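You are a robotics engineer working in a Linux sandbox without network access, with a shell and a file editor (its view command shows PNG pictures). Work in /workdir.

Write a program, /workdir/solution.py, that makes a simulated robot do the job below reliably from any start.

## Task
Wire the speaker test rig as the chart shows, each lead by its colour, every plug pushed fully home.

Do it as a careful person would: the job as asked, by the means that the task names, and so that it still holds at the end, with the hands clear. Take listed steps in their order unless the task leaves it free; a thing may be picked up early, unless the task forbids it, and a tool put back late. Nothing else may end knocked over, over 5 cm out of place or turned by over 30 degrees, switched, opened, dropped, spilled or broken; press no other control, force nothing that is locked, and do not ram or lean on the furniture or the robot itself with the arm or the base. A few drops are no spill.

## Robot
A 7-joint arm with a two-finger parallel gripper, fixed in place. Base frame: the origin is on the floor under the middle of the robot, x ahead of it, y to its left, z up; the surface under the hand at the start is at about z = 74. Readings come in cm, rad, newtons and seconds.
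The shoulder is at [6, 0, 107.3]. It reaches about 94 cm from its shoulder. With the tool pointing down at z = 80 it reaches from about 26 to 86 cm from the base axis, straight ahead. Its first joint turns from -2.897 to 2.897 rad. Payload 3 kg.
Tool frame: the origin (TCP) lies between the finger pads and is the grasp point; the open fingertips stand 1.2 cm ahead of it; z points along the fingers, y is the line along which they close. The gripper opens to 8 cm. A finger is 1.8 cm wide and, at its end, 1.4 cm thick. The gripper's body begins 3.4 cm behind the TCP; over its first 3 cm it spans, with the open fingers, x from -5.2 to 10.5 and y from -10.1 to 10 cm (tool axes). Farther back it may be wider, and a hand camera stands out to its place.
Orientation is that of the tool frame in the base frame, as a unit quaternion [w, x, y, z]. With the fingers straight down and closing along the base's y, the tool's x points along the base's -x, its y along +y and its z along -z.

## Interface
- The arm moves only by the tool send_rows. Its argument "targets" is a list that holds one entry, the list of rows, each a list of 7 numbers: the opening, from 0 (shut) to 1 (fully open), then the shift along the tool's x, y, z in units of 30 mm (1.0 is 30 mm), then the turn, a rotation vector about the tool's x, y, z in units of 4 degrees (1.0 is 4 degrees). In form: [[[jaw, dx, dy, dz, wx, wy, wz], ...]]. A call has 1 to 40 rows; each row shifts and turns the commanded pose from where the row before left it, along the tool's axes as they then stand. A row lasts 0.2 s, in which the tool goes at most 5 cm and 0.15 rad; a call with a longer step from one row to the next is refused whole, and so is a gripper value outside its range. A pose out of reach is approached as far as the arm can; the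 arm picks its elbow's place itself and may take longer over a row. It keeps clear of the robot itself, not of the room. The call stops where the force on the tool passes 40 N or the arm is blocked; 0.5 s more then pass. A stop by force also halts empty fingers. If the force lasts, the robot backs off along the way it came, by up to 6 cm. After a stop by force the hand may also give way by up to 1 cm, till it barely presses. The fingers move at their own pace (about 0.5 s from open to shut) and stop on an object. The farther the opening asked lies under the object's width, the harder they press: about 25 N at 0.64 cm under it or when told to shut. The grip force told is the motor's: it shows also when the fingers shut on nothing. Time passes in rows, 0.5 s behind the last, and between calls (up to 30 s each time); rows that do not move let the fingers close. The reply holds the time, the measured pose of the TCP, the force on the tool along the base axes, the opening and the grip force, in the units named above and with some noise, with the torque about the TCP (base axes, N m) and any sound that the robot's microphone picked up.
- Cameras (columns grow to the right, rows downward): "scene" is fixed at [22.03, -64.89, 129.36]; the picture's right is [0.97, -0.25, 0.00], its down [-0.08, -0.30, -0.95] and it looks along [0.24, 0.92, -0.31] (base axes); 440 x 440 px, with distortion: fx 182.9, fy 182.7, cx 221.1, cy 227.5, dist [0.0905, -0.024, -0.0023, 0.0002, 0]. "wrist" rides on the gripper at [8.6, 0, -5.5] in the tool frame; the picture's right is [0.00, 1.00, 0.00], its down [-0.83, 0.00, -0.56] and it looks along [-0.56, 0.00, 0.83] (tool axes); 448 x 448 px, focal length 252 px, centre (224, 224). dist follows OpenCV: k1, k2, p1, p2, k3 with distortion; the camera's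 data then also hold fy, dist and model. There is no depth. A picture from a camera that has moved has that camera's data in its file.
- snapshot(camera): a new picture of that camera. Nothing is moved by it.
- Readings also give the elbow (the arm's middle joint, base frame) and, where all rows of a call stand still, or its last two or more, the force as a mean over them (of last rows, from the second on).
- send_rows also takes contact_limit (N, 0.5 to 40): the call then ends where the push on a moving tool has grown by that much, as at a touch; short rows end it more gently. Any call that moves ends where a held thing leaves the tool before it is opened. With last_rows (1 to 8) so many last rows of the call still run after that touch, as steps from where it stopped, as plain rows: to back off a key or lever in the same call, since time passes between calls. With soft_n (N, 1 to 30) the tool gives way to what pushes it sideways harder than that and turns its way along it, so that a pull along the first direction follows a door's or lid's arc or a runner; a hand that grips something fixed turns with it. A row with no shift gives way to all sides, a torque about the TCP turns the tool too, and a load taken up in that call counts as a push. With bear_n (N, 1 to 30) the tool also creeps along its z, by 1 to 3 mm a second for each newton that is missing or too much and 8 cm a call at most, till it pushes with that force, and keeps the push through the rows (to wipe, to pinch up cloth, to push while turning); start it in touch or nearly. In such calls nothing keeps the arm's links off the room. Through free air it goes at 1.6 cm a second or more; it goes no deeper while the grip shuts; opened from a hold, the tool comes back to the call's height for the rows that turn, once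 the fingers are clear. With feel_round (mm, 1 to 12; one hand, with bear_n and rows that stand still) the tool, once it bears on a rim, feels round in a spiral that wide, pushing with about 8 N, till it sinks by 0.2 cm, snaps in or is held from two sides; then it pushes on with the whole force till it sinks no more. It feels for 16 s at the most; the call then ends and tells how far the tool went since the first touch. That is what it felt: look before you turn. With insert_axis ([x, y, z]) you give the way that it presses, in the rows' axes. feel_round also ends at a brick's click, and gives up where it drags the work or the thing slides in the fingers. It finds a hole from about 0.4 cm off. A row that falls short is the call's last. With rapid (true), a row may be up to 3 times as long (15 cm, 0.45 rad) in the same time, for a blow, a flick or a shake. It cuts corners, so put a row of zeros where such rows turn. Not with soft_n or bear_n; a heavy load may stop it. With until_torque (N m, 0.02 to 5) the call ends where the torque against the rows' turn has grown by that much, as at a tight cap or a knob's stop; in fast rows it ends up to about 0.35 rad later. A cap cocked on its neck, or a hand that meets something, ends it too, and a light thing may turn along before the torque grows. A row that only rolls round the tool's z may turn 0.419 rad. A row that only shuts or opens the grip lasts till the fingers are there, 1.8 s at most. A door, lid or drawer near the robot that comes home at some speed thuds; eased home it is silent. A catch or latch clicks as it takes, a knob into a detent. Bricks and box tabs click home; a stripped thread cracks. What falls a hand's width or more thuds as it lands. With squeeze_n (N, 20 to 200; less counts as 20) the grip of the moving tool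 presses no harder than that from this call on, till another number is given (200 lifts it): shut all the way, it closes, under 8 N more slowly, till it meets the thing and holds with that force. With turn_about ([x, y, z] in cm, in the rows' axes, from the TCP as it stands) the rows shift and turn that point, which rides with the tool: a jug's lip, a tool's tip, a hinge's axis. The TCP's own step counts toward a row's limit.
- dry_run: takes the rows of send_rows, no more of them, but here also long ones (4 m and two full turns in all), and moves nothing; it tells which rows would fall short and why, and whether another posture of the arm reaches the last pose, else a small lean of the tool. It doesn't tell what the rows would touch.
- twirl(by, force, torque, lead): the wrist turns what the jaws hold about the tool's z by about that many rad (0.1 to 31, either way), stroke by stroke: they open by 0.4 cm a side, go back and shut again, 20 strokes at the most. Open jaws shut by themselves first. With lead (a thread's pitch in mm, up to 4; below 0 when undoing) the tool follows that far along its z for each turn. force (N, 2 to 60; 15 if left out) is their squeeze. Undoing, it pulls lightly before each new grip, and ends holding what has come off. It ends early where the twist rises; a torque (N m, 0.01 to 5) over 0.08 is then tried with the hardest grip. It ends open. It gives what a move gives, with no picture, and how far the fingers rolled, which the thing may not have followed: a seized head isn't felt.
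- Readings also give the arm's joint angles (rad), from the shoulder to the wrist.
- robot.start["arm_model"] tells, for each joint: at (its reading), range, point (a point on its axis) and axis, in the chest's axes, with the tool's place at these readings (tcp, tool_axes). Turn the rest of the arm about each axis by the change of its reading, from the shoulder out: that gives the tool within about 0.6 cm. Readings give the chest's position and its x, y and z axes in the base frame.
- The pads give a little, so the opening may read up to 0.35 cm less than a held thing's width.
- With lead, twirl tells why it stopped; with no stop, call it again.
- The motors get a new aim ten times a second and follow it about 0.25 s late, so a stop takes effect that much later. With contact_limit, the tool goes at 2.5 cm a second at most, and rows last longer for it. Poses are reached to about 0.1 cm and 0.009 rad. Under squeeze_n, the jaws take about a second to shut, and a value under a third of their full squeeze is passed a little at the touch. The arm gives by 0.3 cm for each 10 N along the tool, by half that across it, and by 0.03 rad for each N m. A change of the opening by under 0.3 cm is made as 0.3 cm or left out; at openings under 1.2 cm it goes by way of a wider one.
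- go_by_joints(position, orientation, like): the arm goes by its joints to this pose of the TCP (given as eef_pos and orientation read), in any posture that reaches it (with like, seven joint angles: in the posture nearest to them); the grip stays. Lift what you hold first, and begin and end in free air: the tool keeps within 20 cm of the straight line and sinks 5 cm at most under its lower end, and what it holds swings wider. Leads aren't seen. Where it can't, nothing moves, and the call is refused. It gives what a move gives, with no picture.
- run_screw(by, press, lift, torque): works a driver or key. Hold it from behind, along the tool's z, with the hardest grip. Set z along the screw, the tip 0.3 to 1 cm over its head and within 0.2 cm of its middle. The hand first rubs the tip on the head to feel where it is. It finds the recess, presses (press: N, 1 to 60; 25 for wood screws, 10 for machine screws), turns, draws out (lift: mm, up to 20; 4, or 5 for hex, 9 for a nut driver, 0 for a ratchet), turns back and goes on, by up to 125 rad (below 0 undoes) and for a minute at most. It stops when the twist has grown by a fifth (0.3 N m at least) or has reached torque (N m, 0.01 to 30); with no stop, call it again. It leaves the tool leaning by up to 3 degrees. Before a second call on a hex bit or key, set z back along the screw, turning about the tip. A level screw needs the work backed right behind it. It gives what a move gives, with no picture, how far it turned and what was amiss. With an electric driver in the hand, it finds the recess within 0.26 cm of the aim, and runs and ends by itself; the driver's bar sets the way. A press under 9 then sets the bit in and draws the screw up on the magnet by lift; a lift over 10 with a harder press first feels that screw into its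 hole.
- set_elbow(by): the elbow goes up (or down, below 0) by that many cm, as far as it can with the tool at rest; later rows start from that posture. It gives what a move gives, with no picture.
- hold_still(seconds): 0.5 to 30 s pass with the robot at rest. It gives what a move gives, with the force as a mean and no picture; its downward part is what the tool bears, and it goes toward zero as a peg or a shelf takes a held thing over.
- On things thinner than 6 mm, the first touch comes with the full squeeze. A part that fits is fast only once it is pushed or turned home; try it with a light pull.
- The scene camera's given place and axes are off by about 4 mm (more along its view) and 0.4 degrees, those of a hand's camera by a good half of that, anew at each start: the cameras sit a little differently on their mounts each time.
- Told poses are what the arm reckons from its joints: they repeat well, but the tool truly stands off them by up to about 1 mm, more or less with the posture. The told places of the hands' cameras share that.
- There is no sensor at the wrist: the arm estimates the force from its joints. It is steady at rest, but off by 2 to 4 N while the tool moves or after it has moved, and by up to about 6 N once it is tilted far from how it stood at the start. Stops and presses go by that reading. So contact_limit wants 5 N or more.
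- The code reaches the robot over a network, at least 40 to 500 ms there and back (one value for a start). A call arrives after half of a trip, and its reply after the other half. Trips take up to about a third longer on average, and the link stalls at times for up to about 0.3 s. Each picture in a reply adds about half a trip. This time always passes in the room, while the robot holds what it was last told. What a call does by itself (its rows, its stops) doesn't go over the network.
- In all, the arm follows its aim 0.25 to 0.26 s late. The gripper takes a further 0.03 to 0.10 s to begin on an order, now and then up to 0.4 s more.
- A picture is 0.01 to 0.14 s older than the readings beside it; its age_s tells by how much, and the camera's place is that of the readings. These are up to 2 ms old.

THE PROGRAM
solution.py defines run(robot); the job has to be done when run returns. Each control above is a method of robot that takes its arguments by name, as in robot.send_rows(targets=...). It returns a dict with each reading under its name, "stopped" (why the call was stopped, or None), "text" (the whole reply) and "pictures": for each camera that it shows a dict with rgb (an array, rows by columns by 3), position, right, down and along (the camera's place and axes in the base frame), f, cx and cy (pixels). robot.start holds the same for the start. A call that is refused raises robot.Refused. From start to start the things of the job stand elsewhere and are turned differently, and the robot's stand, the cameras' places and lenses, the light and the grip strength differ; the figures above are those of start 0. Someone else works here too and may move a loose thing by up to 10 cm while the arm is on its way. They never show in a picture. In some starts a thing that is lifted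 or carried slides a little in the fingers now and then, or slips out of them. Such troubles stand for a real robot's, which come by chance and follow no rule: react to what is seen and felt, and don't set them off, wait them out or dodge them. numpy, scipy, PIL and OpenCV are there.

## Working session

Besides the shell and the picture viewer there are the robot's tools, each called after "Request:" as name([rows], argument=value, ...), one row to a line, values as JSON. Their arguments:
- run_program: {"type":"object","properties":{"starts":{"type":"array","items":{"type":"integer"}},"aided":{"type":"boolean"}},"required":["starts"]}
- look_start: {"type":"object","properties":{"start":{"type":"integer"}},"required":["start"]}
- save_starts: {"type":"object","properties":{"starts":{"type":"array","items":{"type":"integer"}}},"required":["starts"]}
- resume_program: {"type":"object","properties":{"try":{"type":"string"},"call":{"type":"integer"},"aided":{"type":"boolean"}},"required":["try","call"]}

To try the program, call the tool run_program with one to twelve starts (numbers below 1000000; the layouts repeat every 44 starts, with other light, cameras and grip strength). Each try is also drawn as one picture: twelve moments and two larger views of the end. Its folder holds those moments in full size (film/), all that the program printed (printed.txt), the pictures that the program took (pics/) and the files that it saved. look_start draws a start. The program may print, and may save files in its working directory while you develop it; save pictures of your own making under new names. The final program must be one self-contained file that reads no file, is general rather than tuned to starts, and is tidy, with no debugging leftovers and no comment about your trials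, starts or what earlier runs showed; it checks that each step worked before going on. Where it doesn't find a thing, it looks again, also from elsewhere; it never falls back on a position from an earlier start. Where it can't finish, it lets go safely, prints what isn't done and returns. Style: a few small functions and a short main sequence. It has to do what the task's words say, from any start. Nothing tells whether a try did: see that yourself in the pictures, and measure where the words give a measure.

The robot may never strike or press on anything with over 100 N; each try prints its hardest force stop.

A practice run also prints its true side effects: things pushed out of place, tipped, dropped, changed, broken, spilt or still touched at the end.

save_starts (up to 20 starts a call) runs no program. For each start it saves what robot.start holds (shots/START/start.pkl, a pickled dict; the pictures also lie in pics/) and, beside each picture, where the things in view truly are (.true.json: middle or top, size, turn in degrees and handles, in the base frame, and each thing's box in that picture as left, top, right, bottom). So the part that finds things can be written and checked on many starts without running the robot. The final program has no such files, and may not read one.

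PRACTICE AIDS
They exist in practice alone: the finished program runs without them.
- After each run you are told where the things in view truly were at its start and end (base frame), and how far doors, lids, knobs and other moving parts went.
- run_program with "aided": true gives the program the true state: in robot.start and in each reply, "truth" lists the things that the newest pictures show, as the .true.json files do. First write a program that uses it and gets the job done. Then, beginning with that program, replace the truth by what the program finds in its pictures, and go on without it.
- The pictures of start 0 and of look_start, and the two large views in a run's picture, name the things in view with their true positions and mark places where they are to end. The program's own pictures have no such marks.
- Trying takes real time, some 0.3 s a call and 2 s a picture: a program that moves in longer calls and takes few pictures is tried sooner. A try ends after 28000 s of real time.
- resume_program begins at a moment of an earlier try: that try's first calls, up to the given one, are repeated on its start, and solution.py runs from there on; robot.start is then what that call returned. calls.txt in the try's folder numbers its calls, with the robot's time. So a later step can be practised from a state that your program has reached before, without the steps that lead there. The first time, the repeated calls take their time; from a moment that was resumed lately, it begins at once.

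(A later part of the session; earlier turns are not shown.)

```bash
cd /workdir; python3 tools/sum.py 015
```

```text
# 015_start10 lookout 46 25 | cal [34.043 56.584 44.987 0.012 -0.008 0.289 -0. 0.005 -0.005] 29 0.17 | order 0231467555555895
   59 yellow 5 [ -4.6 -28.4 74.7 -14.9 2. 0.3] cost 0.39 at [-0.9 0. 0.9] head -5 tilt 15 w 3.3 side 0.0 fit | above [ 0.05 -0.02 -0.01 1.39 -0.56 3.39] 0.82 | [291] stop in ['take']: contact | short 1.82 | NOT PLUGGED
   63 yellow 5 [ -4.6 -28.4 74.7 -14.3 1.8 -3. ] cost 0.34 at [-0.9 0. 0.9] head -4 tilt 15 w 3.3 side 0.0 fit | above [ 0.01 0. -0.01 0.88 -0.28 6.24] 0.8 | [307] stop in ['take']: contact | short 1.32 | [310] stop in ['let_go']: contact | NOT PLUGGED | [311] stop in ['withdraw']: contact | hooked [ -6.7 -28.7 79.9]
   67 yellow 5 [ -4.6 -28.4 74.7 -14.3 1.7 -3.7] cost 0.40 at [-0.9 0. 0.9] head -4 tilt 15 w 3.3 side -1.0 fit | above [ 0.04 0.02 -0.02 1.14 -0.31 6.22] 0.78 | [325] stop in ['take']: contact | short 1.65 | NOT PLUGGED
   71 yellow 5 [ -4.6 -28.4 74.8 -14.9 1.7 -1.3] cost 0.47 at [-0.9 -0. 0.9] head -5 tilt 15 w 3.3 side 0.0 fit | above [ 0.01 -0.01 -0.02 1.47 -0.7 5.19] 0.81 | [340] stop in ['take']: contact | short 1.77 | NOT PLUGGED
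   75 yellow 5 [ -4.6 -28.4 74.7 -14.8 1.5 -2.1] cost 0.47 at [-0.5 -0. 0.9] head 5 tilt 20 w 3.7 side -1.0 fit | above [ 0.05 -0.02 -0.02 1.06 -0.58 4.77] 0.76 | [356] stop in ['take']: contact | short 1.32 | NOT PLUGGED
   79 yellow 5 [ -4.6 -28.4 74.7 -14.5 2. -2.4] cost 0.42 at [-0.9 -0. 0.9] head -4 tilt 15 w 2.6 side 0.0 fit | above [ 0.04 0. -0.02 0.98 -0.75 5.72] 0.81 | [372] stop in ['take']: contact | short 1.45 | NOT PLUGGED
   final 0.01 0.02 0.07 0.06 0.08 0.09 0.07 0.10 0.12 0.14(0.50) ['All ten plugs are home.', 'calls 498 pictures 89 time 796.8']
# 015_start11 lookout 46 0 |  lookout 46 25 | cal [44.673 60.112 45.016 0.175 -0.062 -0.095 -0.003 -0.002 0. ] 28 0.15 | order 310275555598465555
   46 yellow 5 [-12.5 -15.2 75. -24.7 -5.2 -3.6] cost 5.18 at [-0.9 0. 1. ] head 5 tilt 15 w 4.3 side 0.0 fit | above [ 0.08 0.03 -0.01 -4.12 -0.77 1.21] 0.67 | short 0.06 | opening 1.33 force 26 | [225] stop in ['plug_in']: contact | put down at [-11. -22.2 0. ] | [230] stop in ['put_down']: contact | NOT PLUGGED
   50 yellow 5 [-11.2 -20.6 76.1 -15.3 8.8 3.7] cost 3.09 at [-4.5 -0.5 -0.6] head 2 tilt 20 w 2.2 side 0.0 SHIFT | above [-0.1 0.03 -0.02 2.15 -0.45 0.71] 0.73 | short 0.04 | opening 0.28 force 26 | put down at [-12. -25.6 0. ] | [250] stop in ['put_down']: contact | NOT PLUGGED
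   54 yellow 5 [-12.2 -18.4 74.7 32.6 -0.5 -9.2] cost 1.47 at [-4. 0.1 1.3] head 29 tilt 8 w 2.2 side -1.0 SHIFT | above [ 0.22 0.04 0.01 -2.84 0.12 1.48] 0.51 | short 0.06 | opening 0.28 force 26 | put down at [-12. -24.4 0. ] | [272] stop in ['put_down']: contact | NOT PLUGGED
   58 yellow 5 [-11.2 -18.9 74.6 36.2 -0.1 -9.3] cost 1.46 at [-5. 0.2 0.7] head 33 tilt 8 w 2.2 side 0.0 SHIFT | above [-0.25 -0.03 -0.01 5.97 -0.31 0.41] 0.38 | short 0.08 | opening 0.28 force 26 | put down at [-11. -25.9 0. ] | [294] stop in ['put_down']: contact | NOT PLUGGED
   62 yellow 5 [-13. -17.8 75. 72.3 -0.5 -16.4] cost 1.43 at [-4. 0.3 1.2] head 61 tilt 8 w 2.2 side 0.0 SHIFT | above [ 0.06 -0.04 -0.01 -1.56 -0.87 -1.26] 0.72 | short 0.09 | opening 0.28 force 26 | put down at [-13. -24.8 0. ] | [316] stop in ['put_down']: contact | NOT PLUGGED
   90 yellow 5 [-11.9 -18.6 75.1 57.5 -4.3 -19.4] cost 1.38 at [-3.9 0.3 1.5] head 46 tilt 8 w 2.2 side 0.0 SHIFT | above [ 0.02 -0.02 -0.01 -0.1 -0.85 -2.31] 0.71 | short 0.11 | opening 0.28 force 26 | put down at [-18. -22.6 0. ] | [484] stop in ['put_down']: contact | NOT PLUGGED
   94 yellow 5 [-12.8 -18.4 75.2 47.9 -5.7 -20.3] cost 1.51 at [-4.1 0.3 1.4] head 40 tilt 8 w 2.2 side 2.2 SHIFT | above [-0. -0.07 -0.02 1.28 -0.71 -1.83] 0.68 | short 0.10 | opening 0.29 force 26 | put down at [-18. -22.4 0. ] | [506] stop in ['put_down']: contact | NOT PLUGGED
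   98 yellow 5 [-13. -18.1 75.1 54.3 -3.1 -14. ] cost 1.39 at [-3.8 0.3 1.3] head 43 tilt 8 w 2.2 side 0.0 SHIFT | above [ 0.02 -0.04 -0.01 -0.31 -1.1 -0.15] 0.69 | short 0.08 | opening 0.28 force 26 | put down at [-19. -22.1 0. ] | [528] stop in ['put_down']: contact | NOT PLUGGED
   102 yellow 5 [-13.1 -17.9 75. 51.7 -3.7 -14. ] cost 1.61 at [-4.8 0.5 0.9] head 39 tilt 8 w 2.2 side -1.0 SHIFT | above [ 0.02 -0.02 -0.01 -0.06 -0.43 -2.37] 0.69 | short 0.11 | opening 0.28 force 25 | put down at [-19. -21.9 0. ] | NOT PLUGGED |Not done: empty sockets: [5]; not surely home: []
   final 0.10 0.08 0.16 0.09 0.07 0.46(0.04) 0.07 0.07 0.07 0.06(0.51) 0.09 0.08 0.17 0.09 0.05 0.50(0.04) 0.06 0.08 0.07 0.07(0.51) 0.10 0.08 0.17 0.09 0.08 0.49(0.03) 0.05 0.08 0.06 0.03(0.51) 0.06 0.05 0.16 0.08 0.06 0.48(0.04) 0.06 0.08 0.06 0.06(0.51) ['Not done: empty sockets: [5]; not surely home: []', 'calls 627 pictures 116 time 1033.0']
# 015_start12 lookout 46 25 | cal [37.517 60.134 45.012 0.071 0.023 0.092 0.002 -0. -0.003] 29 0.16 | order 31027544689
   51 blue 4 [-18.5 -39. 74.6 6.4 1.9 -5.4] cost 1.38 at [-4. 0.1 0.7] head 4 tilt 8 w 2.2 side 0.0 SHIFT | above [ 0.1 0.02 -0.02 -0.84 -0.77 1.57] 0.73 | short 0.07 | opening 0.25 force 32 | put down at [-22. -31. 0.] | NOT PLUGGED
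   final 0.08 0.10 0.09 0.11 0.10 0.10 0.06 0.09 0.08 0.07(0.51) ['All ten plugs are home.', 'calls 420 pictures 72 time 698.5']
# 015_start13 cal [63.896 11.214 0.089 -0.061 -0.173 0.439 0.002 0.002 -0.002] 29 0.1 | order 0123754689
   28 white 2 [-10.3 -20.3 74.7 -52.3 -0.5 4.6] cost 0.00 at [-0.5 -0. 0.9] head -52 tilt 15 w 3.0 side 0.0 fit | above [ 0.04 0.05 -0.02 -0.33 -0.19 -2.54] 0.84 | short 0.10 | opening 1.30 force 39 | held [ 0.41 0.14 -1.21 0.03 -14.05 0.01] 0.82  front -14.6 | feel [ 1.79 -0.04 0.09] sank | push 32.4, past home -1.11 | depth [ 1.89 -0.03 0.1 ]  | gap 2 white 1.25  0.82 dy -0.01 roll 1 1 | push 29.5, past home -0.13 | gap 2 white 0.14  0.80 dy 0.04 roll 0 1
   41 yellow 7 [-15.9 -33.9 74.8 -25.3 1.1 2.6] cost 0.00 at [-0.5 -0. 0.9] head -25 tilt 15 w 3.0 side 0.0 fit | above [-0.02 0.06 -0.04 -0.26 -1.23 0.55] 0.73 | short 0.06 | opening 1.30 force 39 | held [ 0.43 0.15 -1.24 -0.07 -13.52 0.01] 0.82  front -14.0 | feel [ 1.9 -0.03 0.01] sank | push 32.6, past home -0.95 | depth [ 2.05 -0.06 0.02]  | gap 7 yellow 1.19  0.70 dy 0.00 roll 2 1 | push 26.5, past home -0.16 | gap 7 yellow 0.03  0.70 dy 0.02 roll 3 1
   54 blue 4 [-10.3 -41. 74.6 0.9 1.8 -6.3] cost 1.42 at [-0.2 0.2 1. ] head 16 tilt 15 w 2.8 side 0.0 fit | above [ 0.11 0.07 -0.01 0.38 -0.37 7.48] 0.81 | short 0.08 | opening 1.30 force 39 | held [ 0.09 0.14 -1.14 0.13 -12.98 -0.11] 0.82  front -13.5 | feel [ 1.9 -0.05 -0.01] sank | push 30.4, past home 0.15 | depth [ 3.15 -0.04 -0.05]  | gap 4 blue 0.02  0.70 dy -0.00 roll -1 1
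   final 0.05 0.07 0.11 0.04 0.04 0.06 0.03 0.08 0.09 0.09(0.50) ['All ten plugs are home.', 'calls 423 pictures 72 time 631.7']
# 015_start14 cal [58.872 0.913 0.051 0.033 -0.143 0.109 0.001 -0.001 0.004] 29 0.14 | order 02315476988
   28 red 3 [-5.1 -2.1 74.7 4.1 1.5 1.4] cost 0.20 at [-0.5 -0. 0.9] head 4 tilt 15 w 3.0 side 0.0 fit | above [ 0.05 0.02 -0.03 0.23 -0.41 0.07] 0.78 | short 0.12 | opening 1.30 force 42 | held [ 0.51 -0.08 -1.26 -0.04 -13.35 0.06] 0.79  front -13.9 | feel [ 1.9 0.01 -0.04] sank | push 33.6, past home -0.79 | depth [ 2.21 -0.02 -0.03]  | gap 3 red 0.53  0.75 dy 0.04 roll 2 1 | push 28.4, past home 0.07 | gap 3 red -0.01  0.71 dy -0.06 roll -4 1
   71 green 8 [-12.4 -40.4 74.7 -16.2 -0.7 5.5] cost 1.62 at [-5.6 -2.8 0.6] head 57 tilt 8 w 2.2 side 0.0 SHIFT | above [ 0.16 0.08 -0.01 -5.09 -0.75 -0.35] 0.65 | short 0.11 | opening 0.23 force 42 | put down at [-13. -46.4 0. ] | NOT PLUGGED
   75 green 8 [-15.8 -42.8 75.1 65.3 2. -11.2] cost 0.32 at [-1.3 0. 0.9] head 65 tilt 20 w 3.0 side 0.0 fit | above [ 0.1 0.27 -0.01 1.31 -0.15 5.4 ] 0.74 | short 0.07 | opening 1.30 force 42 | held [ 1.62 -0.07 -2.05 -0.01 -32.42 0.04] 0.74  front -21.4 | feel [1.55 0.01 0.03] sank | push 25.9, past home 0.21 | depth [ 1.61 -0.07 0.04]  | gap 8 green 0.51  0.62 dy 0.02 roll 1 1 | push 25.8, past home -0.10 | gap 8 green 0.12  0.78 dy -0.10 roll -3 1
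   final 0.07 0.02 0.03 0.05 0.08 0.08 0.09 0.08 0.14 0.13(0.48) ['All ten plugs are home.', 'calls 445 pictures 75 time 703.7']
# 015_start15 lookout 46 25 | cal [33.987 63.555 44.962 -0.144 -0.177 0.205 0.002 0. -0. ] 28 0.11 | order 1023985746
   63 blue 4 [-14.3 -41.2 74.7 29. -0.8 -5.1] cost 0.97 at [-0.2 0.2 1.4] head 44 tilt 26 w 2.8 side 0.0 fit | above [ 0.07 0.14 -0.02 -0.39 -1.32 5.29] 0.79 | short 0.08 | opening 1.33 force 22 | held [ 0.05 -0.02 -1.95 0.01 -37.24 -0.05] 0.84  front -27.7 | feel [ 2.31 -0.04 0.03] sank | push 25.1, past home 0.39 | depth [ 3.39 -0. 0.03]  | gap 4 blue 0.02  0.78 dy -0.06 roll -4 1 | [345] short in ['withdraw']: can: row 27 (row 27: joint 5, 6 at its end (1 is at the shoulder); short by 0.7 cm and 0.017 rad) |j
   final 0.07 0.06 0.09 0.07 0.04 0.05 0.06 0.06 0.08 0.05(0.50) ['All ten plugs are home.', 'calls 398 pictures 69 time 650.3']
# 015_start19 cal [44.437 46.007 45.063 0.081 -0.214 0.45 -0.001 0.001 -0.002] 28 0.17 | order 3102547689
   32 white 2 [-11.9 -20.6 74.7 -35.2 0.2 2.1] cost 0.00 at [-0.5 0. 0.9] head -35 tilt 15 w 3.0 side 0.0 fit | above [ 0.03 -0.02 0. -0.02 -0.04 -1.58] 0.86 | short 0.09 | opening 1.30 force 44 | held [ 0.31 0.06 -1.16 -0. -10.88 0.02] 0.72  front -11.4 | feel [1.79 0.02 0.07] sank | push 32.7, past home -1.02 | depth [1.98 0. 0.09]  | gap 2 white 1.07  0.84 dy 0.01 roll 0 1 | push 28.1, past home -0.05 | gap 2 white -0.02  0.81 dy -0.00 roll 1 1
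   63 green 8 [ -9.6 -56.9 74.7 -38.1 0.4 4.4] cost 0.00 at [-0.5 -0. 0.9] head -38 tilt 15 w 3.0 side 0.0 fit | above [ 0.04 -0.01 -0.02 0.63 0. -0.39] 0.69 | short 0.03 | opening 1.32 force 45 | held [ 0.33 0.06 -1.34 0.02 -30.29 -0.05] 0.74  front -17.3 | feel [ 0.97 -0. -0.03] sank | push 28.2, past home 0.06 | depth [ 1.46 -0.04 -0. ]  | gap 8 green 0.30  0.69 dy -0.07 roll -4 1 | push 25.3, past home -0.28 | gap 8 green 0.05  0.62 dy 0.03 roll 1 1
   70 green 9 [-13.8 -62.7 74.7 -36.8 0.6 -1.5] cost 0.00 at [-0.5 0. 0.9] head -37 tilt 15 w 3.0 side 0.0 fit | above [ 0.05 -0.03 -0.03 0.97 -0.84 -0.44] 0.67 | short 0.01 | opening 1.32 force 44 | held [ 0.39 0.07 -1.03 0.02 -12.09 -0.02] 0.78  front -12.6 | feel [ 0.89 -0.08 0.09] sank | [393] stop in ['push_home', 'plug_in']: the force on the tool passed its limit at 44 N (the readings are from af | depth [ 0.91 -0.16 0.1 ] the force on the tool passed its limit at 44 N (the readings are from after the stop) | gap 9 green 0.64  0.79 dy -0.03 roll 2 1 | push 25.5, past home -0.04 | gap 9 green 0.09  0.77 dy -0.0
   final 0.04 0.08 0.07 0.09 0.10 0.04 -0.02 0.06 0.04 0.09(0.50) ['All ten plugs are home.', 'calls 426 pictures 71 time 727.5']
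# 015_start21 cal [64.053 11.019 -0.017 -0.081 -0.226 0.148 0.001 -0.002 0.002] 28 0.12 | order 0231547689
   final 0.11 0.05 0.11 0.05 0.09 0.07 0.03 0.08 0.09 0.08(0.50) ['All ten plugs are home.', 'calls 396 pictures 68 time 590.0']
# 015_start22 lookout 46 0 |  lookout 46 25 | cal [34.249 56.423 44.762 -0.133 -0.156 0.44 0.001 -0.001 0.01 ] 28 0.18 | order 031111112547689111
   28 red 1 [-5.9 3.2 74.7 37.4 1.7 -3. ] cost 0.46 at [-0.5 -0. 0.9] head 17 tilt 15 w 3.7 side 0.0 fit | above [ 0. 0. -0.01 -1.42 -0.43 -1.29] 0.78 | [109] stop in ['take']: contact | short 1.42 | NOT PLUGGED
   32 red 1 [-5.9 3.2 74.7 37.5 2.2 -3. ] cost 0.36 at [-0.5 0.2 0.9] head 18 tilt 15 w 3.0 side 0.0 fit | above [-0.03 0.01 -0.02 -0.86 -0.63 -1.71] 0.79 | [125] stop in ['take']: contact | short 1.20 | NOT PLUGGED
   36 red 1 [-6. 3.2 74.7 37.6 2.3 -3.8] cost 0.41 at [-0.9 0.2 0.9] head 28 tilt 15 w 2.6 side 0.0 fit | above [ 0.05 0.02 -0.03 -0.56 -0.78 0.61] 0.77 | [141] stop in ['take']: contact | short 1.06 | NOT PLUGGED
   40 red 1 [-5.9 3.2 74.7 37.6 2.7 -3.2] cost 0.39 at [-0.9 -0. 0.9] head 28 tilt 15 w 3.3 side 0.0 fit | above [ 0.07 -0. -0.03 -0.53 -0.76 1.15] 0.8 | [157] stop in ['take']: contact | short 1.42 | NOT PLUGGED
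   44 red 1 [-6. 3.2 74.8 37.6 1.6 -3.1] cost 0.36 at [-0.9 -0. 0.9] head 28 tilt 15 w 3.3 side 0.0 fit | above [ 0.04 -0.03 -0.03 -0.59 -0.3 0.74] 0.78 | [173] stop in ['take']: contact | short 1.33 | NOT PLUGGED
   48 red 1 [-6. 3.2 74.7 37.4 2.4 -2.7] cost 0.44 at [-0.5 -0. 0.9] head 17 tilt 15 w 3.0 side -1.0 fit | above [ 0.04 0.02 -0.02 -1.11 -0.74 -2.63] 0.78 | [188] stop in ['take']: contact | short 1.76 | NOT PLUGGED
   94 red 1 [-5.9 3.1 74.7 41.4 1.6 -5.4] cost 0.39 at [-0.5 -0. 0.9] head 21 tilt 15 w 3.0 side -1.0 fit | above [ 0.02 0.01 -0.02 -1.31 -0.81 -2.03] 0.8 | [453] stop in ['take']: contact | short 1.75 | NOT PLUGGED
   98 red 1 [-5.9 3.1 74.7 41.6 2.3 -5.5] cost 0.46 at [-0.9 -0. 0.9] head 32 tilt 20 w 2.6 side -1.0 fit | above [ 0.11 0.06 -0.04 -0.86 -1.44 1.5 ] 0.74 | [468] stop in ['take']: contact | short 1.74 | [471] stop in ['let_go']: contact | NOT PLUGGED | [472] stop in ['withdraw']: contact | hooked [-7.9 1.9 80. ]
   final 0.06 0.06 0.08 0.06 0.04 0.07 -0.01 -0.01 0.00 0.00(0.51) ['All ten plugs are home.', 'calls 526 pictures 94 time 925.3']
# 015_start24 cal [58.835 15.902 -0.092 0.058 -0.059 0.881 0.002 -0.002 0.007] 29 0.16 | order 31022574689
   35 white 2 [-11.7 -30.7 74.8 -63. -2.1 2.7] cost 0.65 at [-0.2 -0.2 0.9] head -78 tilt 15 w 2.8 side 0.0 fit | above [ 0.02 0.09 -0.01 1.15 0.07 -2.11] 0.8 | short 0.06 | opening 1.30 force 43 | held [ -0.35 -0.07 -0.93 -0.1 -16.45 -0.07] 0.83  front -16.4 | put down at [-11. -22.7 0. ] | [164] stop in ['put_down']: contact | NOT PLUGGED
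   final 0.06 0.07 0.06 0.07 0.07 0.07 0.01 0.05 0.06 0.05(0.49) ['All ten plugs are home.', 'calls 435 pictures 75 time 701.3']
# 015_start3 cal [41.194 56.458 44.847 -0.287 0.12 0.597 0. 0.001 0.003] 28 0.18 | order 13027544689
   50 blue 4 [-12.1 -40.4 74.7 3.5 1.3 -5. ] cost 2.67 at [0.6 0.2 1.4] head 18 tilt 15 w 2.8 side 0.0 SHIFT | above [ 0.07 0.08 -0.02 0.68 -0.49 6.57] 0.8 | short 0.07 | opening 1.30 force 30 | put down at [-11. -37.4 0. ] | NOT PLUGGED
   final 0.06 0.08 0.07 0.09 0.06 0.08 0.03 0.06 0.06 0.12(0.46) ['All ten plugs are home.', 'calls 416 pictures 71 time 611.7']
# 015_start9 cal [58.936 1.07 -0.096 -0.115 -0.169 -0.616 -0. 0.001 -0.004] 29 0.13 | order 31029857446
   76 blue 4 [-13. -40.3 74.8 29.6 -1.2 -5.6] cost 0.91 at [-0.2 -0. 1.4] head 45 tilt 20 w 3.5 side 0.0 fit | above [ 0.1 0.06 -0.01 0.11 -0.94 5.62] 0.79 | short 0.05 | opening 1.33 force 33 | held [ -0.04 0.12 -1.61 -0.06 -20.6 0.03] 0.77  front -21.1 | put down at [-12. -37.3 0. ] | [363] stop in ['put_down']: contact | NOT PLUGGED
   final 0.07 0.11 0.09 0.12 0.11 0.08 0.02 0.06 0.16 0.07(0.49) ['All ten plugs are home.', 'calls 456 pictures 86 time 696.1']
```

```bash
cd /workdir && wc -l src/*.py && cat src/a_arm.py src/b_view.py
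```

```text
  188 src/a_arm.py
  230 src/b_view.py
  214 src/c_plug.py
  168 src/d_plan.py
  252 src/e_act.py
   40 src/z_dev.py
 1092 total
"""Wire the speaker test rig as its chart shows.

Work is done in the rig's frame: x points into the boxes, whose faces lie at x = 0, y to the
left with the first socket at y = 0, and z is the height. The hand's frame has x ahead, y left
and z up. A plug's pose is the middle of its body with its heading, pitch and roll. Lengths are
in cm, angles in degrees, forces in N.
"""
import copy
from collections import Counter, namedtuple
from functools import lru_cache
from itertools import combinations, product

import cv2
import numpy as np
from scipy.optimize import least_squares
from scipy.spatial.transform import Rotation

# The rig: heights, and each socket's place, hole radius and the length of the pin that it takes.
BENCH, SOCKET_Z, BOX_TOP = 74.0, 78.5, 82.5
SOCKET_Y = -np.array([0, 5, 14, 18.5, 25.5, 30, 39, 44, 52, 63.5])
HOLE = [0.33] * 8 + [0.19] * 2
PIN = [3.0] * 8 + [1.4] * 2
CHART_SLOTS = np.array([0, 0.080, 0.223, 0.293, 0.404, 0.476, 0.619, 0.694, 0.820, 1])

# The leads' colours as log(red / green) and log(blue / green), counted from the bench's colour.
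HUE = {'white': (0.2, 0.11), 'red': (1.3, 0.03), 'blue': (-0.32, 0.68),
       'yellow': (0.37, -1.08), 'green': (-0.62, -0.38)}

# A plug's body is a box with these inner corners, rounded off by ROUND.
HALF_BODY, ROUND, LYING_Z, CABLE_Z = 1.6, 0.2, BENCH + 0.7, BENCH + 0.25
CORNERS = np.array([(x, y * wide, z * 0.52) for x, wide in ((-1.4, 0.52), (1.42, 0.48))
                    for y in (-1, 1) for z in (-1, 1)])

MOST_TRIES, HOME_GAP = 9, 0.28
AHEAD, LEFT, UP = np.eye(3)
HAND_TO_TOOL = np.diag([-1.0, 1.0, -1.0])

Plug = namedtuple('Plug', 'colour pose score')
Grip = namedtuple('Grip', 'cost place heading tilt width hover side fit')


def frame(heading, pitch=0.0, roll=0.0):
    return Rotation.from_euler('ZYX', [heading, -pitch, roll], degrees=True).as_matrix()


def ramp(x, low, high):
    return np.clip((x - low) / (high - low), 0, 1)


def wrap(angle):
    return (angle + 180) % 360 - 180


def distance(a, b):
    return np.linalg.norm(np.subtract(a, b), axis=-1)


def segment_distance(points, a, b):
    along = np.clip((points - a) @ (b - a) / ((b - a) @ (b - a) + 1e-9), 0, 1)
    return distance(points, a + along[..., None] * (b - a))


def body_point(pose, ahead):
    return pose[:3] + ahead * frame(*pose[3:])[:, 0]


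def socket_place(socket):
    return np.array([0, SOCKET_Y[socket], SOCKET_Z])


class Stuck(Exception):
    """The job cannot go on."""


class Placing:
    """Where a level frame stands in the robot's base frame."""

    def __init__(self, x=0.0, y=0.0, heading=0.0):
        self.origin, self.heading, self.axes = np.array([x, y, 0.0]), heading, frame(heading)

    def to_base(self, point):
        return np.asarray(point, float) @ self.axes.T + self.origin

    def from_base(self, point):
        return (np.asarray(point, float) - self.origin) @ self.axes


# ---------------------------------------------------------------- the arm

class Arm:
    """Moves the hand in the rig's frame and keeps track of the commanded pose."""

    def __init__(self, robot):
        self.robot, self.state = robot, robot.start
        self.rig, self.mount, self.width = Placing(), np.zeros(6), 8.0
        self.aim = self.measured()

    def measured(self):
        w, x, y, z = self.state['orientation']
        return np.array(self.state['eef_pos'], float), Rotation.from_quat([x, y, z, w]).as_matrix()

    @property
    def place(self):
        return self.rig.from_base(self.state['eef_pos'])

    @property
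    def axes(self):
        return self.rig.axes.T @ self.measured()[1] @ HAND_TO_TOOL

    @property
    def force(self):
        return self.rig.axes.T @ self.state['contact_force']

    def goal(self, place, axes):
        return self.rig.to_base(place), self.aim[1] if axes is None else self.rig.axes @ axes @ HAND_TO_TOOL

    def rows(self, goal, step, turn):
        shift = goal[0] - self.aim[0]
        spin = Rotation.from_matrix(self.aim[1].T @ goal[1]).as_rotvec()
        count = int(np.ceil(max(1, np.linalg.norm(shift) / step, np.linalg.norm(spin) / turn)))
        turned = [self.aim[1] @ Rotation.from_rotvec(spin * i / count).as_matrix() for i in range(count)]
        return [[float(v) for v in (self.width / 8, *(axes.T @ shift / count / 3), *np.degrees(spin / count / 4))]
                for axes in turned]

    def send(self, rows, **options):
        self.state = self.robot.send_rows(targets=[rows], **options)
        failed = self.state['stopped'] or 'out of reach' in self.state['text']
        if failed or 'bear_n' in options:
            self.aim = self.measured()
        return not failed

    def move(self, place, axes=None, step=4.5, settle=0, **options):
        """Go straight to a pose; False if something stopped the hand."""
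        goal = self.goal(place, axes)
        rows = self.rows(goal, step, 0.13) + self.still_rows(settle)
        self.aim = goal
        return all(self.send(rows[i:i + 40], **options) for i in range(0, len(rows), 40))

    def creep(self, place, axes=None, limit=10):
        return self.move(place, axes, step=0.5, contact_limit=limit)

    def still_rows(self, count):
        return [[float(self.width) / 8, 0, 0, 0, 0, 0, 0]] * count

    def set_jaws(self, width):
        self.width = width
        self.send(self.still_rows(2))
        return self.state['opening']

    def reaches(self, place, axes):
        rows = self.rows(self.goal(place, axes), 400, 6)
        try:
            return 'short' not in self.robot.dry_run(targets=[rows])['text']
        except self.robot.Refused:
            return False

    def posture_for(self, position):
        """Elbow up; where the first joint has room, also swung to the left, lest the wrist lock."""
        bearing = np.arctan2(position[1], position[0])
        roll = bearing - np.radians(self.rig.heading)
        if np.arctan2(self.rig.origin[1], self.rig.origin[0]) > 0.6:
            return np.array([bearing, 0.2, 0, 2.3, 0, 0.8, roll])
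        swing = np.clip(3.2 - 0.034 * np.hypot(*position[:2]), 0.3, 1.9)
        return np.array([min(bearing + swing, 2.4), 0.9, -1.1 * swing, 2.3, 0.87, 1.2, roll - 0.6])

    def travel(self, place, axes):
        """Go to a pose in free air, in a good posture; False if the arm doesn't reach it."""
        position, turn = self.goal(place, axes)
        orientation = np.roll(Rotation.from_matrix(turn).as_quat(), 1)
        try:
            self.state = self.robot.go_by_joints(position=position.tolist(), orientation=orientation.tolist(),
                                                 like=self.posture_for(position).tolist())
        except self.robot.Refused:
            print('   travel refused', np.round(place))  #D
            return self.reaches(place, axes) and self.move(place, axes, settle=1)
        self.aim = self.measured() if self.state['stopped'] else (position, turn)
        return True

    def rise(self, height):
        if self.place[2] < height - 0.5:
            self.move([*self.place[:2], height], step=2)

    def picture(self):
        return self.robot.snapshot(camera='wrist')['pictures']['wrist']

    def look(self):
        return Look(self.picture(), self.mount, self.rig)

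# ---------------------------------------------------------------- pictures

def pick(image, pixels):
    """The image's values at pixel places of any shape."""
    flat = pixels.astype(np.float32).reshape(-1, pixels.shape[-2], 2)
    values = cv2.remap(image, flat[..., 0], flat[..., 1], cv2.INTER_LINEAR)
    return values.reshape(pixels.shape[:-1] + image.shape[2:])


def log_grey(rgb):
    return np.log(cv2.cvtColor(rgb, cv2.COLOR_RGB2GRAY).astype(np.float32) + 8)


def hue_match(chroma, hue):
    """How far each pixel's chroma goes along a hue, and how far off it, in units of that hue."""
    hue = np.asarray(hue) / np.dot(hue, hue)
    return chroma @ hue, np.abs(chroma @ [-hue[1], hue[0]])


class View:
    """A wrist picture with its camera in the rig's frame; mount corrects the camera's seat."""

    def __init__(self, picture, mount, rig):
        self.rgb, self.focal = picture['rgb'], picture['f']
        self.centre = np.array([picture['cx'], picture['cy']]) - 0.5
        axes = rig.axes.T @ np.array([picture['right'], picture['down'], picture['along']], float).T
        self.place = rig.from_base(picture['position']) + axes @ mount[:3]
        self.axes = axes @ Rotation.from_rotvec(mount[3:]).as_matrix()

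    def project(self, points):
        local = (np.asarray(points, float) - self.place) @ self.axes
        return self.centre + self.focal * local[..., :2] / np.maximum(local[..., 2:], 0.1)

    def at_height(self, pixels, height):
        """Where the pixels' rays come down to a height; rays that don't are taken far away."""
        rays = np.insert((pixels - self.centre) / self.focal, 2, 1, axis=-1) @ self.axes.T
        return self.place + rays * ((height - self.place[2]) / np.minimum(rays[..., 2], -1e-3))[..., None]

    def seen_from(self, origin, axes):
        other = copy.copy(self)
        other.place, other.axes = (self.place - origin) @ axes, axes.T @ self.axes
        return other


class Look(View):
    """A view of the bench, with a map of each lead's colour."""

    def __init__(self, picture, mount, rig):
        super().__init__(picture, mount, rig)
        v, u = np.indices(self.rgb.shape[:2])
        x, y, _ = np.moveaxis(self.at_height(np.dstack([u, v]), BENCH), -1, 0)
        off_hand = (v < 283) | ((np.abs(u - 224) < 60) & (v < 420))
        self.open_bench = ((x < 0) & (y > -73) & (y < 10) & off_hand).astype(np.float32)
        bench = (self.open_bench > 0) & (x > -33) & (v < 283)
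        soft = cv2.GaussianBlur(self.rgb.astype(np.float32), (0, 0), 0.7) + 6
        self.colour = soft / np.median(soft[bench] if bench.any() else soft[v < 283], axis=0)
        logs = np.log(self.colour)
        chroma = logs[..., [0, 2]] - logs[..., 1:2]
        self.tint = {}
        for colour, hue in HUE.items():
            along, off = hue_match(chroma, hue)
            if colour == 'white':
                tint = ramp(along, 0.3, 0.7) * ramp(along, 2, 1.5) * ramp(off, 0.8, 0.5)
                tint *= ramp(self.stands_out(logs[..., [0, 2]].mean(2)), 0.1, 0.4)
            else:
                tint = ramp(along - 1.2 * off, 0.25, 0.6)
            self.tint[colour] = tint.astype(np.float32)

    @staticmethod
    def stands_out(brightness):
        coarse = np.clip(brightness[::4, ::4] * 60 + 128, 0, 255).astype(np.uint8)
        return brightness - (cv2.resize(cv2.medianBlur(coarse, 21), brightness.shape[::-1]) - 128.0) / 60

    def sees(self, point):
        u, v = self.project(point)
        return 14 < u < 434 and 14 < v < 420 and self.open_bench[int(v), int(u)] > 0


# ---------------------------------------------------------------- finding the rig and reading the chart

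def dark_spots(rgb):
    grey = log_grey(rgb)
    smooth = cv2.GaussianBlur(grey, (0, 0), 0.7)
    angles = np.linspace(0, 2 * np.pi, 16, endpoint=False)
    circle = np.column_stack([np.cos(angles), np.sin(angles)])
    spots, kept = [], []
    for size in (1.0, 1.6, 2.5):
        depth = cv2.GaussianBlur(grey, (0, 0), 2 * size) - cv2.GaussianBlur(grey, (0, 0), size)
        for v, u in np.argwhere((depth == cv2.dilate(depth, np.ones((5, 5)))) & (depth > 0.025)):
            ring = pick(smooth, [u, v] + 2.8 * size * circle) - smooth[v, u]
            if ring.min() > max(0.1, 0.6 * np.median(ring)):
                spots.append((depth[v, u], u, v))
    for _, u, v in sorted(spots, reverse=True):
        if all(distance((u, v), other) > 4 for other in kept):
            kept.append((u, v))
    return np.array(kept, float).reshape(-1, 2)


def match_socket_row(view):
    """The placing of the rig that explains most dark spots as its sockets, or None."""
    spots = view.at_height(dark_spots(view.rgb), SOCKET_Z)[:, :2]
    best_score, best = 5.5, None
    for first, second in product(spots, spots):
        span = distance(first, second)
        if not 8 < span < 62:
            continue
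        right = (second - first) / span
        ahead = np.array([-right[1], right[0]])
        row = (spots - first)[np.abs((spots - first) @ ahead) < 0.5] @ right
        if (first - view.place[:2]) @ ahead < 5 or len(row) < 6:
            continue
        for a, b in combinations(SOCKET_Y, 2):
            if abs(a - b - span) < 0.04 * span + 0.2:
                miss = np.abs(a - row[:, None] * (a - b) / span - SOCKET_Y).min(0)
                score = np.maximum(0, 1 - (miss / 0.5) ** 2).sum()
                if score > best_score:
                    origin = (first + second + right * (a + b)) / 2
                    best_score, best = score, Placing(*origin, np.degrees(np.arctan2(ahead[1], ahead[0])))
    return best


def find_hole(view, socket, reach):
    """The middle of an empty socket's hole, sought near its expected place, or None."""
    grain, radius = 0.04, HOLE[socket]
    margin, search = int(2.2 * radius / grain), int(reach / grain)
    steps = np.arange(-margin - search, margin + search + 1) * grain
    face = socket_place(socket) + steps[None, :, None] * LEFT + steps[:, None, None] * UP
    patch = pick(log_grey(view.rgb), view.project(face))
    out = np.hypot(*np.meshgrid(steps[search:-search], steps[search:-search]))
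    match = cv2.matchTemplate(patch, ramp(out - radius, -0.06, 0.06).astype(np.float32), cv2.TM_CCOEFF_NORMED)
    _, best, _, (i, j) = cv2.minMaxLoc(match)
    if best < 0.7 or not (0 < i < 2 * search and 0 < j < 2 * search):
        return None
    spot = patch[j:j + len(out), i:i + len(out)]
    finer = [0.5 * (a - c) / min(a - 2 * b + c, -1e-9) for a, b, c in (match[j, i - 1:i + 2], match[j - 1:j + 2, i])]
    hole = face[j + margin, i + margin] + grain * np.array([0, *finer])
    u, v = view.project(hole)
    dark = spot[out > 1.5 * radius].mean() - spot[out < 0.5 * radius].mean() > 0.15
    return hole if dark and 8 < u < 440 and 8 < v < 420 else None


def adjust(pictures, rig):
    """Fit the rig's placing and the camera's seat to the holes; None if they don't agree."""
    values = np.array([*rig.origin[:2], rig.heading, *np.zeros(6)])

    def views(values):
        return [View(picture, values[3:], Placing(*values[:3])) for picture in pictures]

    def misses(values):
        now = views(values)
        return np.concatenate([now[k].project(socket_place(socket)) - pixel for k, socket, pixel in sightings]
                              + [values[3:6] / 0.4, values[6:] / 0.006])

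    for reach in (1.4, 0.5, 0.3):
        holes = [(k, view, socket, find_hole(view, socket, reach)) for k, view in enumerate(views(values))
                 for socket in range(10) if distance(socket_place(socket), view.place) < 38]
        sightings = [(k, socket, view.project(hole)) for k, view, socket, hole in holes if hole is not None]
        if len(sightings) < 15:
            return None
        values = least_squares(misses, values, loss='cauchy' if reach < 1 else 'soft_l1', f_scale=0.7,
                               x_scale=[1] * 6 + [0.03] * 3).x
    print('cal', values.round(3), len(sightings), np.median(np.abs(misses(values))).round(2))  #D
    if np.median(np.abs(misses(values))) > 0.7 or len({socket for _, socket, _ in sightings}) < 8:
        return None
    return Placing(*values[:3]), values[3:]


def rig_guesses(arm):
    """Rough placings of the rig, from the first picture and then from one lookout after another."""
    yield match_socket_row(View(arm.robot.start['pictures']['wrist'], arm.mount, arm.rig))
    bearing = np.degrees(np.arctan2(arm.place[1], arm.place[0]))
    headings = sorted((-60, -30, 0, 25, 50, 75), key=lambda heading: abs(heading - bearing - 10))
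    for (radius, height), heading in product(((46, 104), (52, 98), (38, 100)), headings):
        arm.rise(height - 2)
        arm.move(frame(heading) @ [radius, 0, height], frame(heading, 8), settle=1)
        print('   lookout', radius, heading)  #D
        yield match_socket_row(View(arm.picture(), arm.mount, arm.rig))


def locate_rig(arm):
    poses = [(-9, -9, 86, 25, 0), (-8, -13, 88, -25, 25), (-8, -26, 86, 25, 20),
             (-9, -32, 88, -10, -5), (-8, -46, 86, -30, 10), (-8, -52, 88, 10, 25)]
    for rough in filter(None, rig_guesses(arm)):
        arm.rig, pictures = rough, []
        arm.travel([-14, -9, 100], frame(0))
        for *place, heading, tilt in poses:
            arm.move(place, frame(heading, tilt), settle=1)
            pictures.append(arm.picture())
        fitted = adjust(pictures, rough)
        if fitted:
            arm.rig, arm.mount = fitted
            return
        arm.rig = Placing()
    raise Stuck('the rig was not found')


def chart_terminals(view):
    """The colour of each terminal on the chart, from left to right, or None."""
    y, z = np.meshgrid(np.arange(0, -64, -0.15), np.arange(104, 86, -0.3))
    sheet = pick(cv2.GaussianBlur(view.rgb, (0, 0), 0.7), view.project(np.dstack([20 + 0 * y, y, z])))
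    logs = np.log((sheet + 6.0) / (np.median(sheet, axis=(0, 1)) + 6))
    chroma = logs[..., [0, 2]] - logs[..., 1:2]
    masks = {}
    for colour in HUE.keys() - {'white'}:
        along, off = hue_match(chroma, np.subtract(HUE[colour], HUE['white']))
        masks[colour] = cv2.erode((along - off > 0.4).astype(np.uint8), np.ones((3, 2)))
    for row in range(len(sheet)):
        runs = {colour: np.flatnonzero(np.diff(mask[row], prepend=0, append=0)).reshape(-1, 2)
                for colour, mask in masks.items()}
        dots = sorted((run.mean(), colour) for colour in runs for run in runs[colour])
        if any(len(found) != 2 for found in runs.values()):
            continue
        across = np.array([place for place, _ in dots])
        for slots in combinations(range(10), 8):
            line = np.polyfit(CHART_SLOTS[list(slots)], across, 1)
            if np.abs(np.polyval(line, CHART_SLOTS[list(slots)]) - across).max() < 0.012 * line[0]:
                colours = dict(zip(slots, (colour for _, colour in dots)))
                return [colours.get(slot, 'white') for slot in range(10)]
    return None


def read_chart(arm):
    for *place, tilt in ((-5, -31, 106, 40), (-12, -31, 104, 45), (-2, -27, 102, 48), (-10, -36, 108, 38)):
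        arm.move(place, frame(0, tilt), settle=1)
        wiring = chart_terminals(View(arm.picture(), arm.mount, arm.rig))
        if wiring:
            return wiring
    raise Stuck('the chart could not be read')
```

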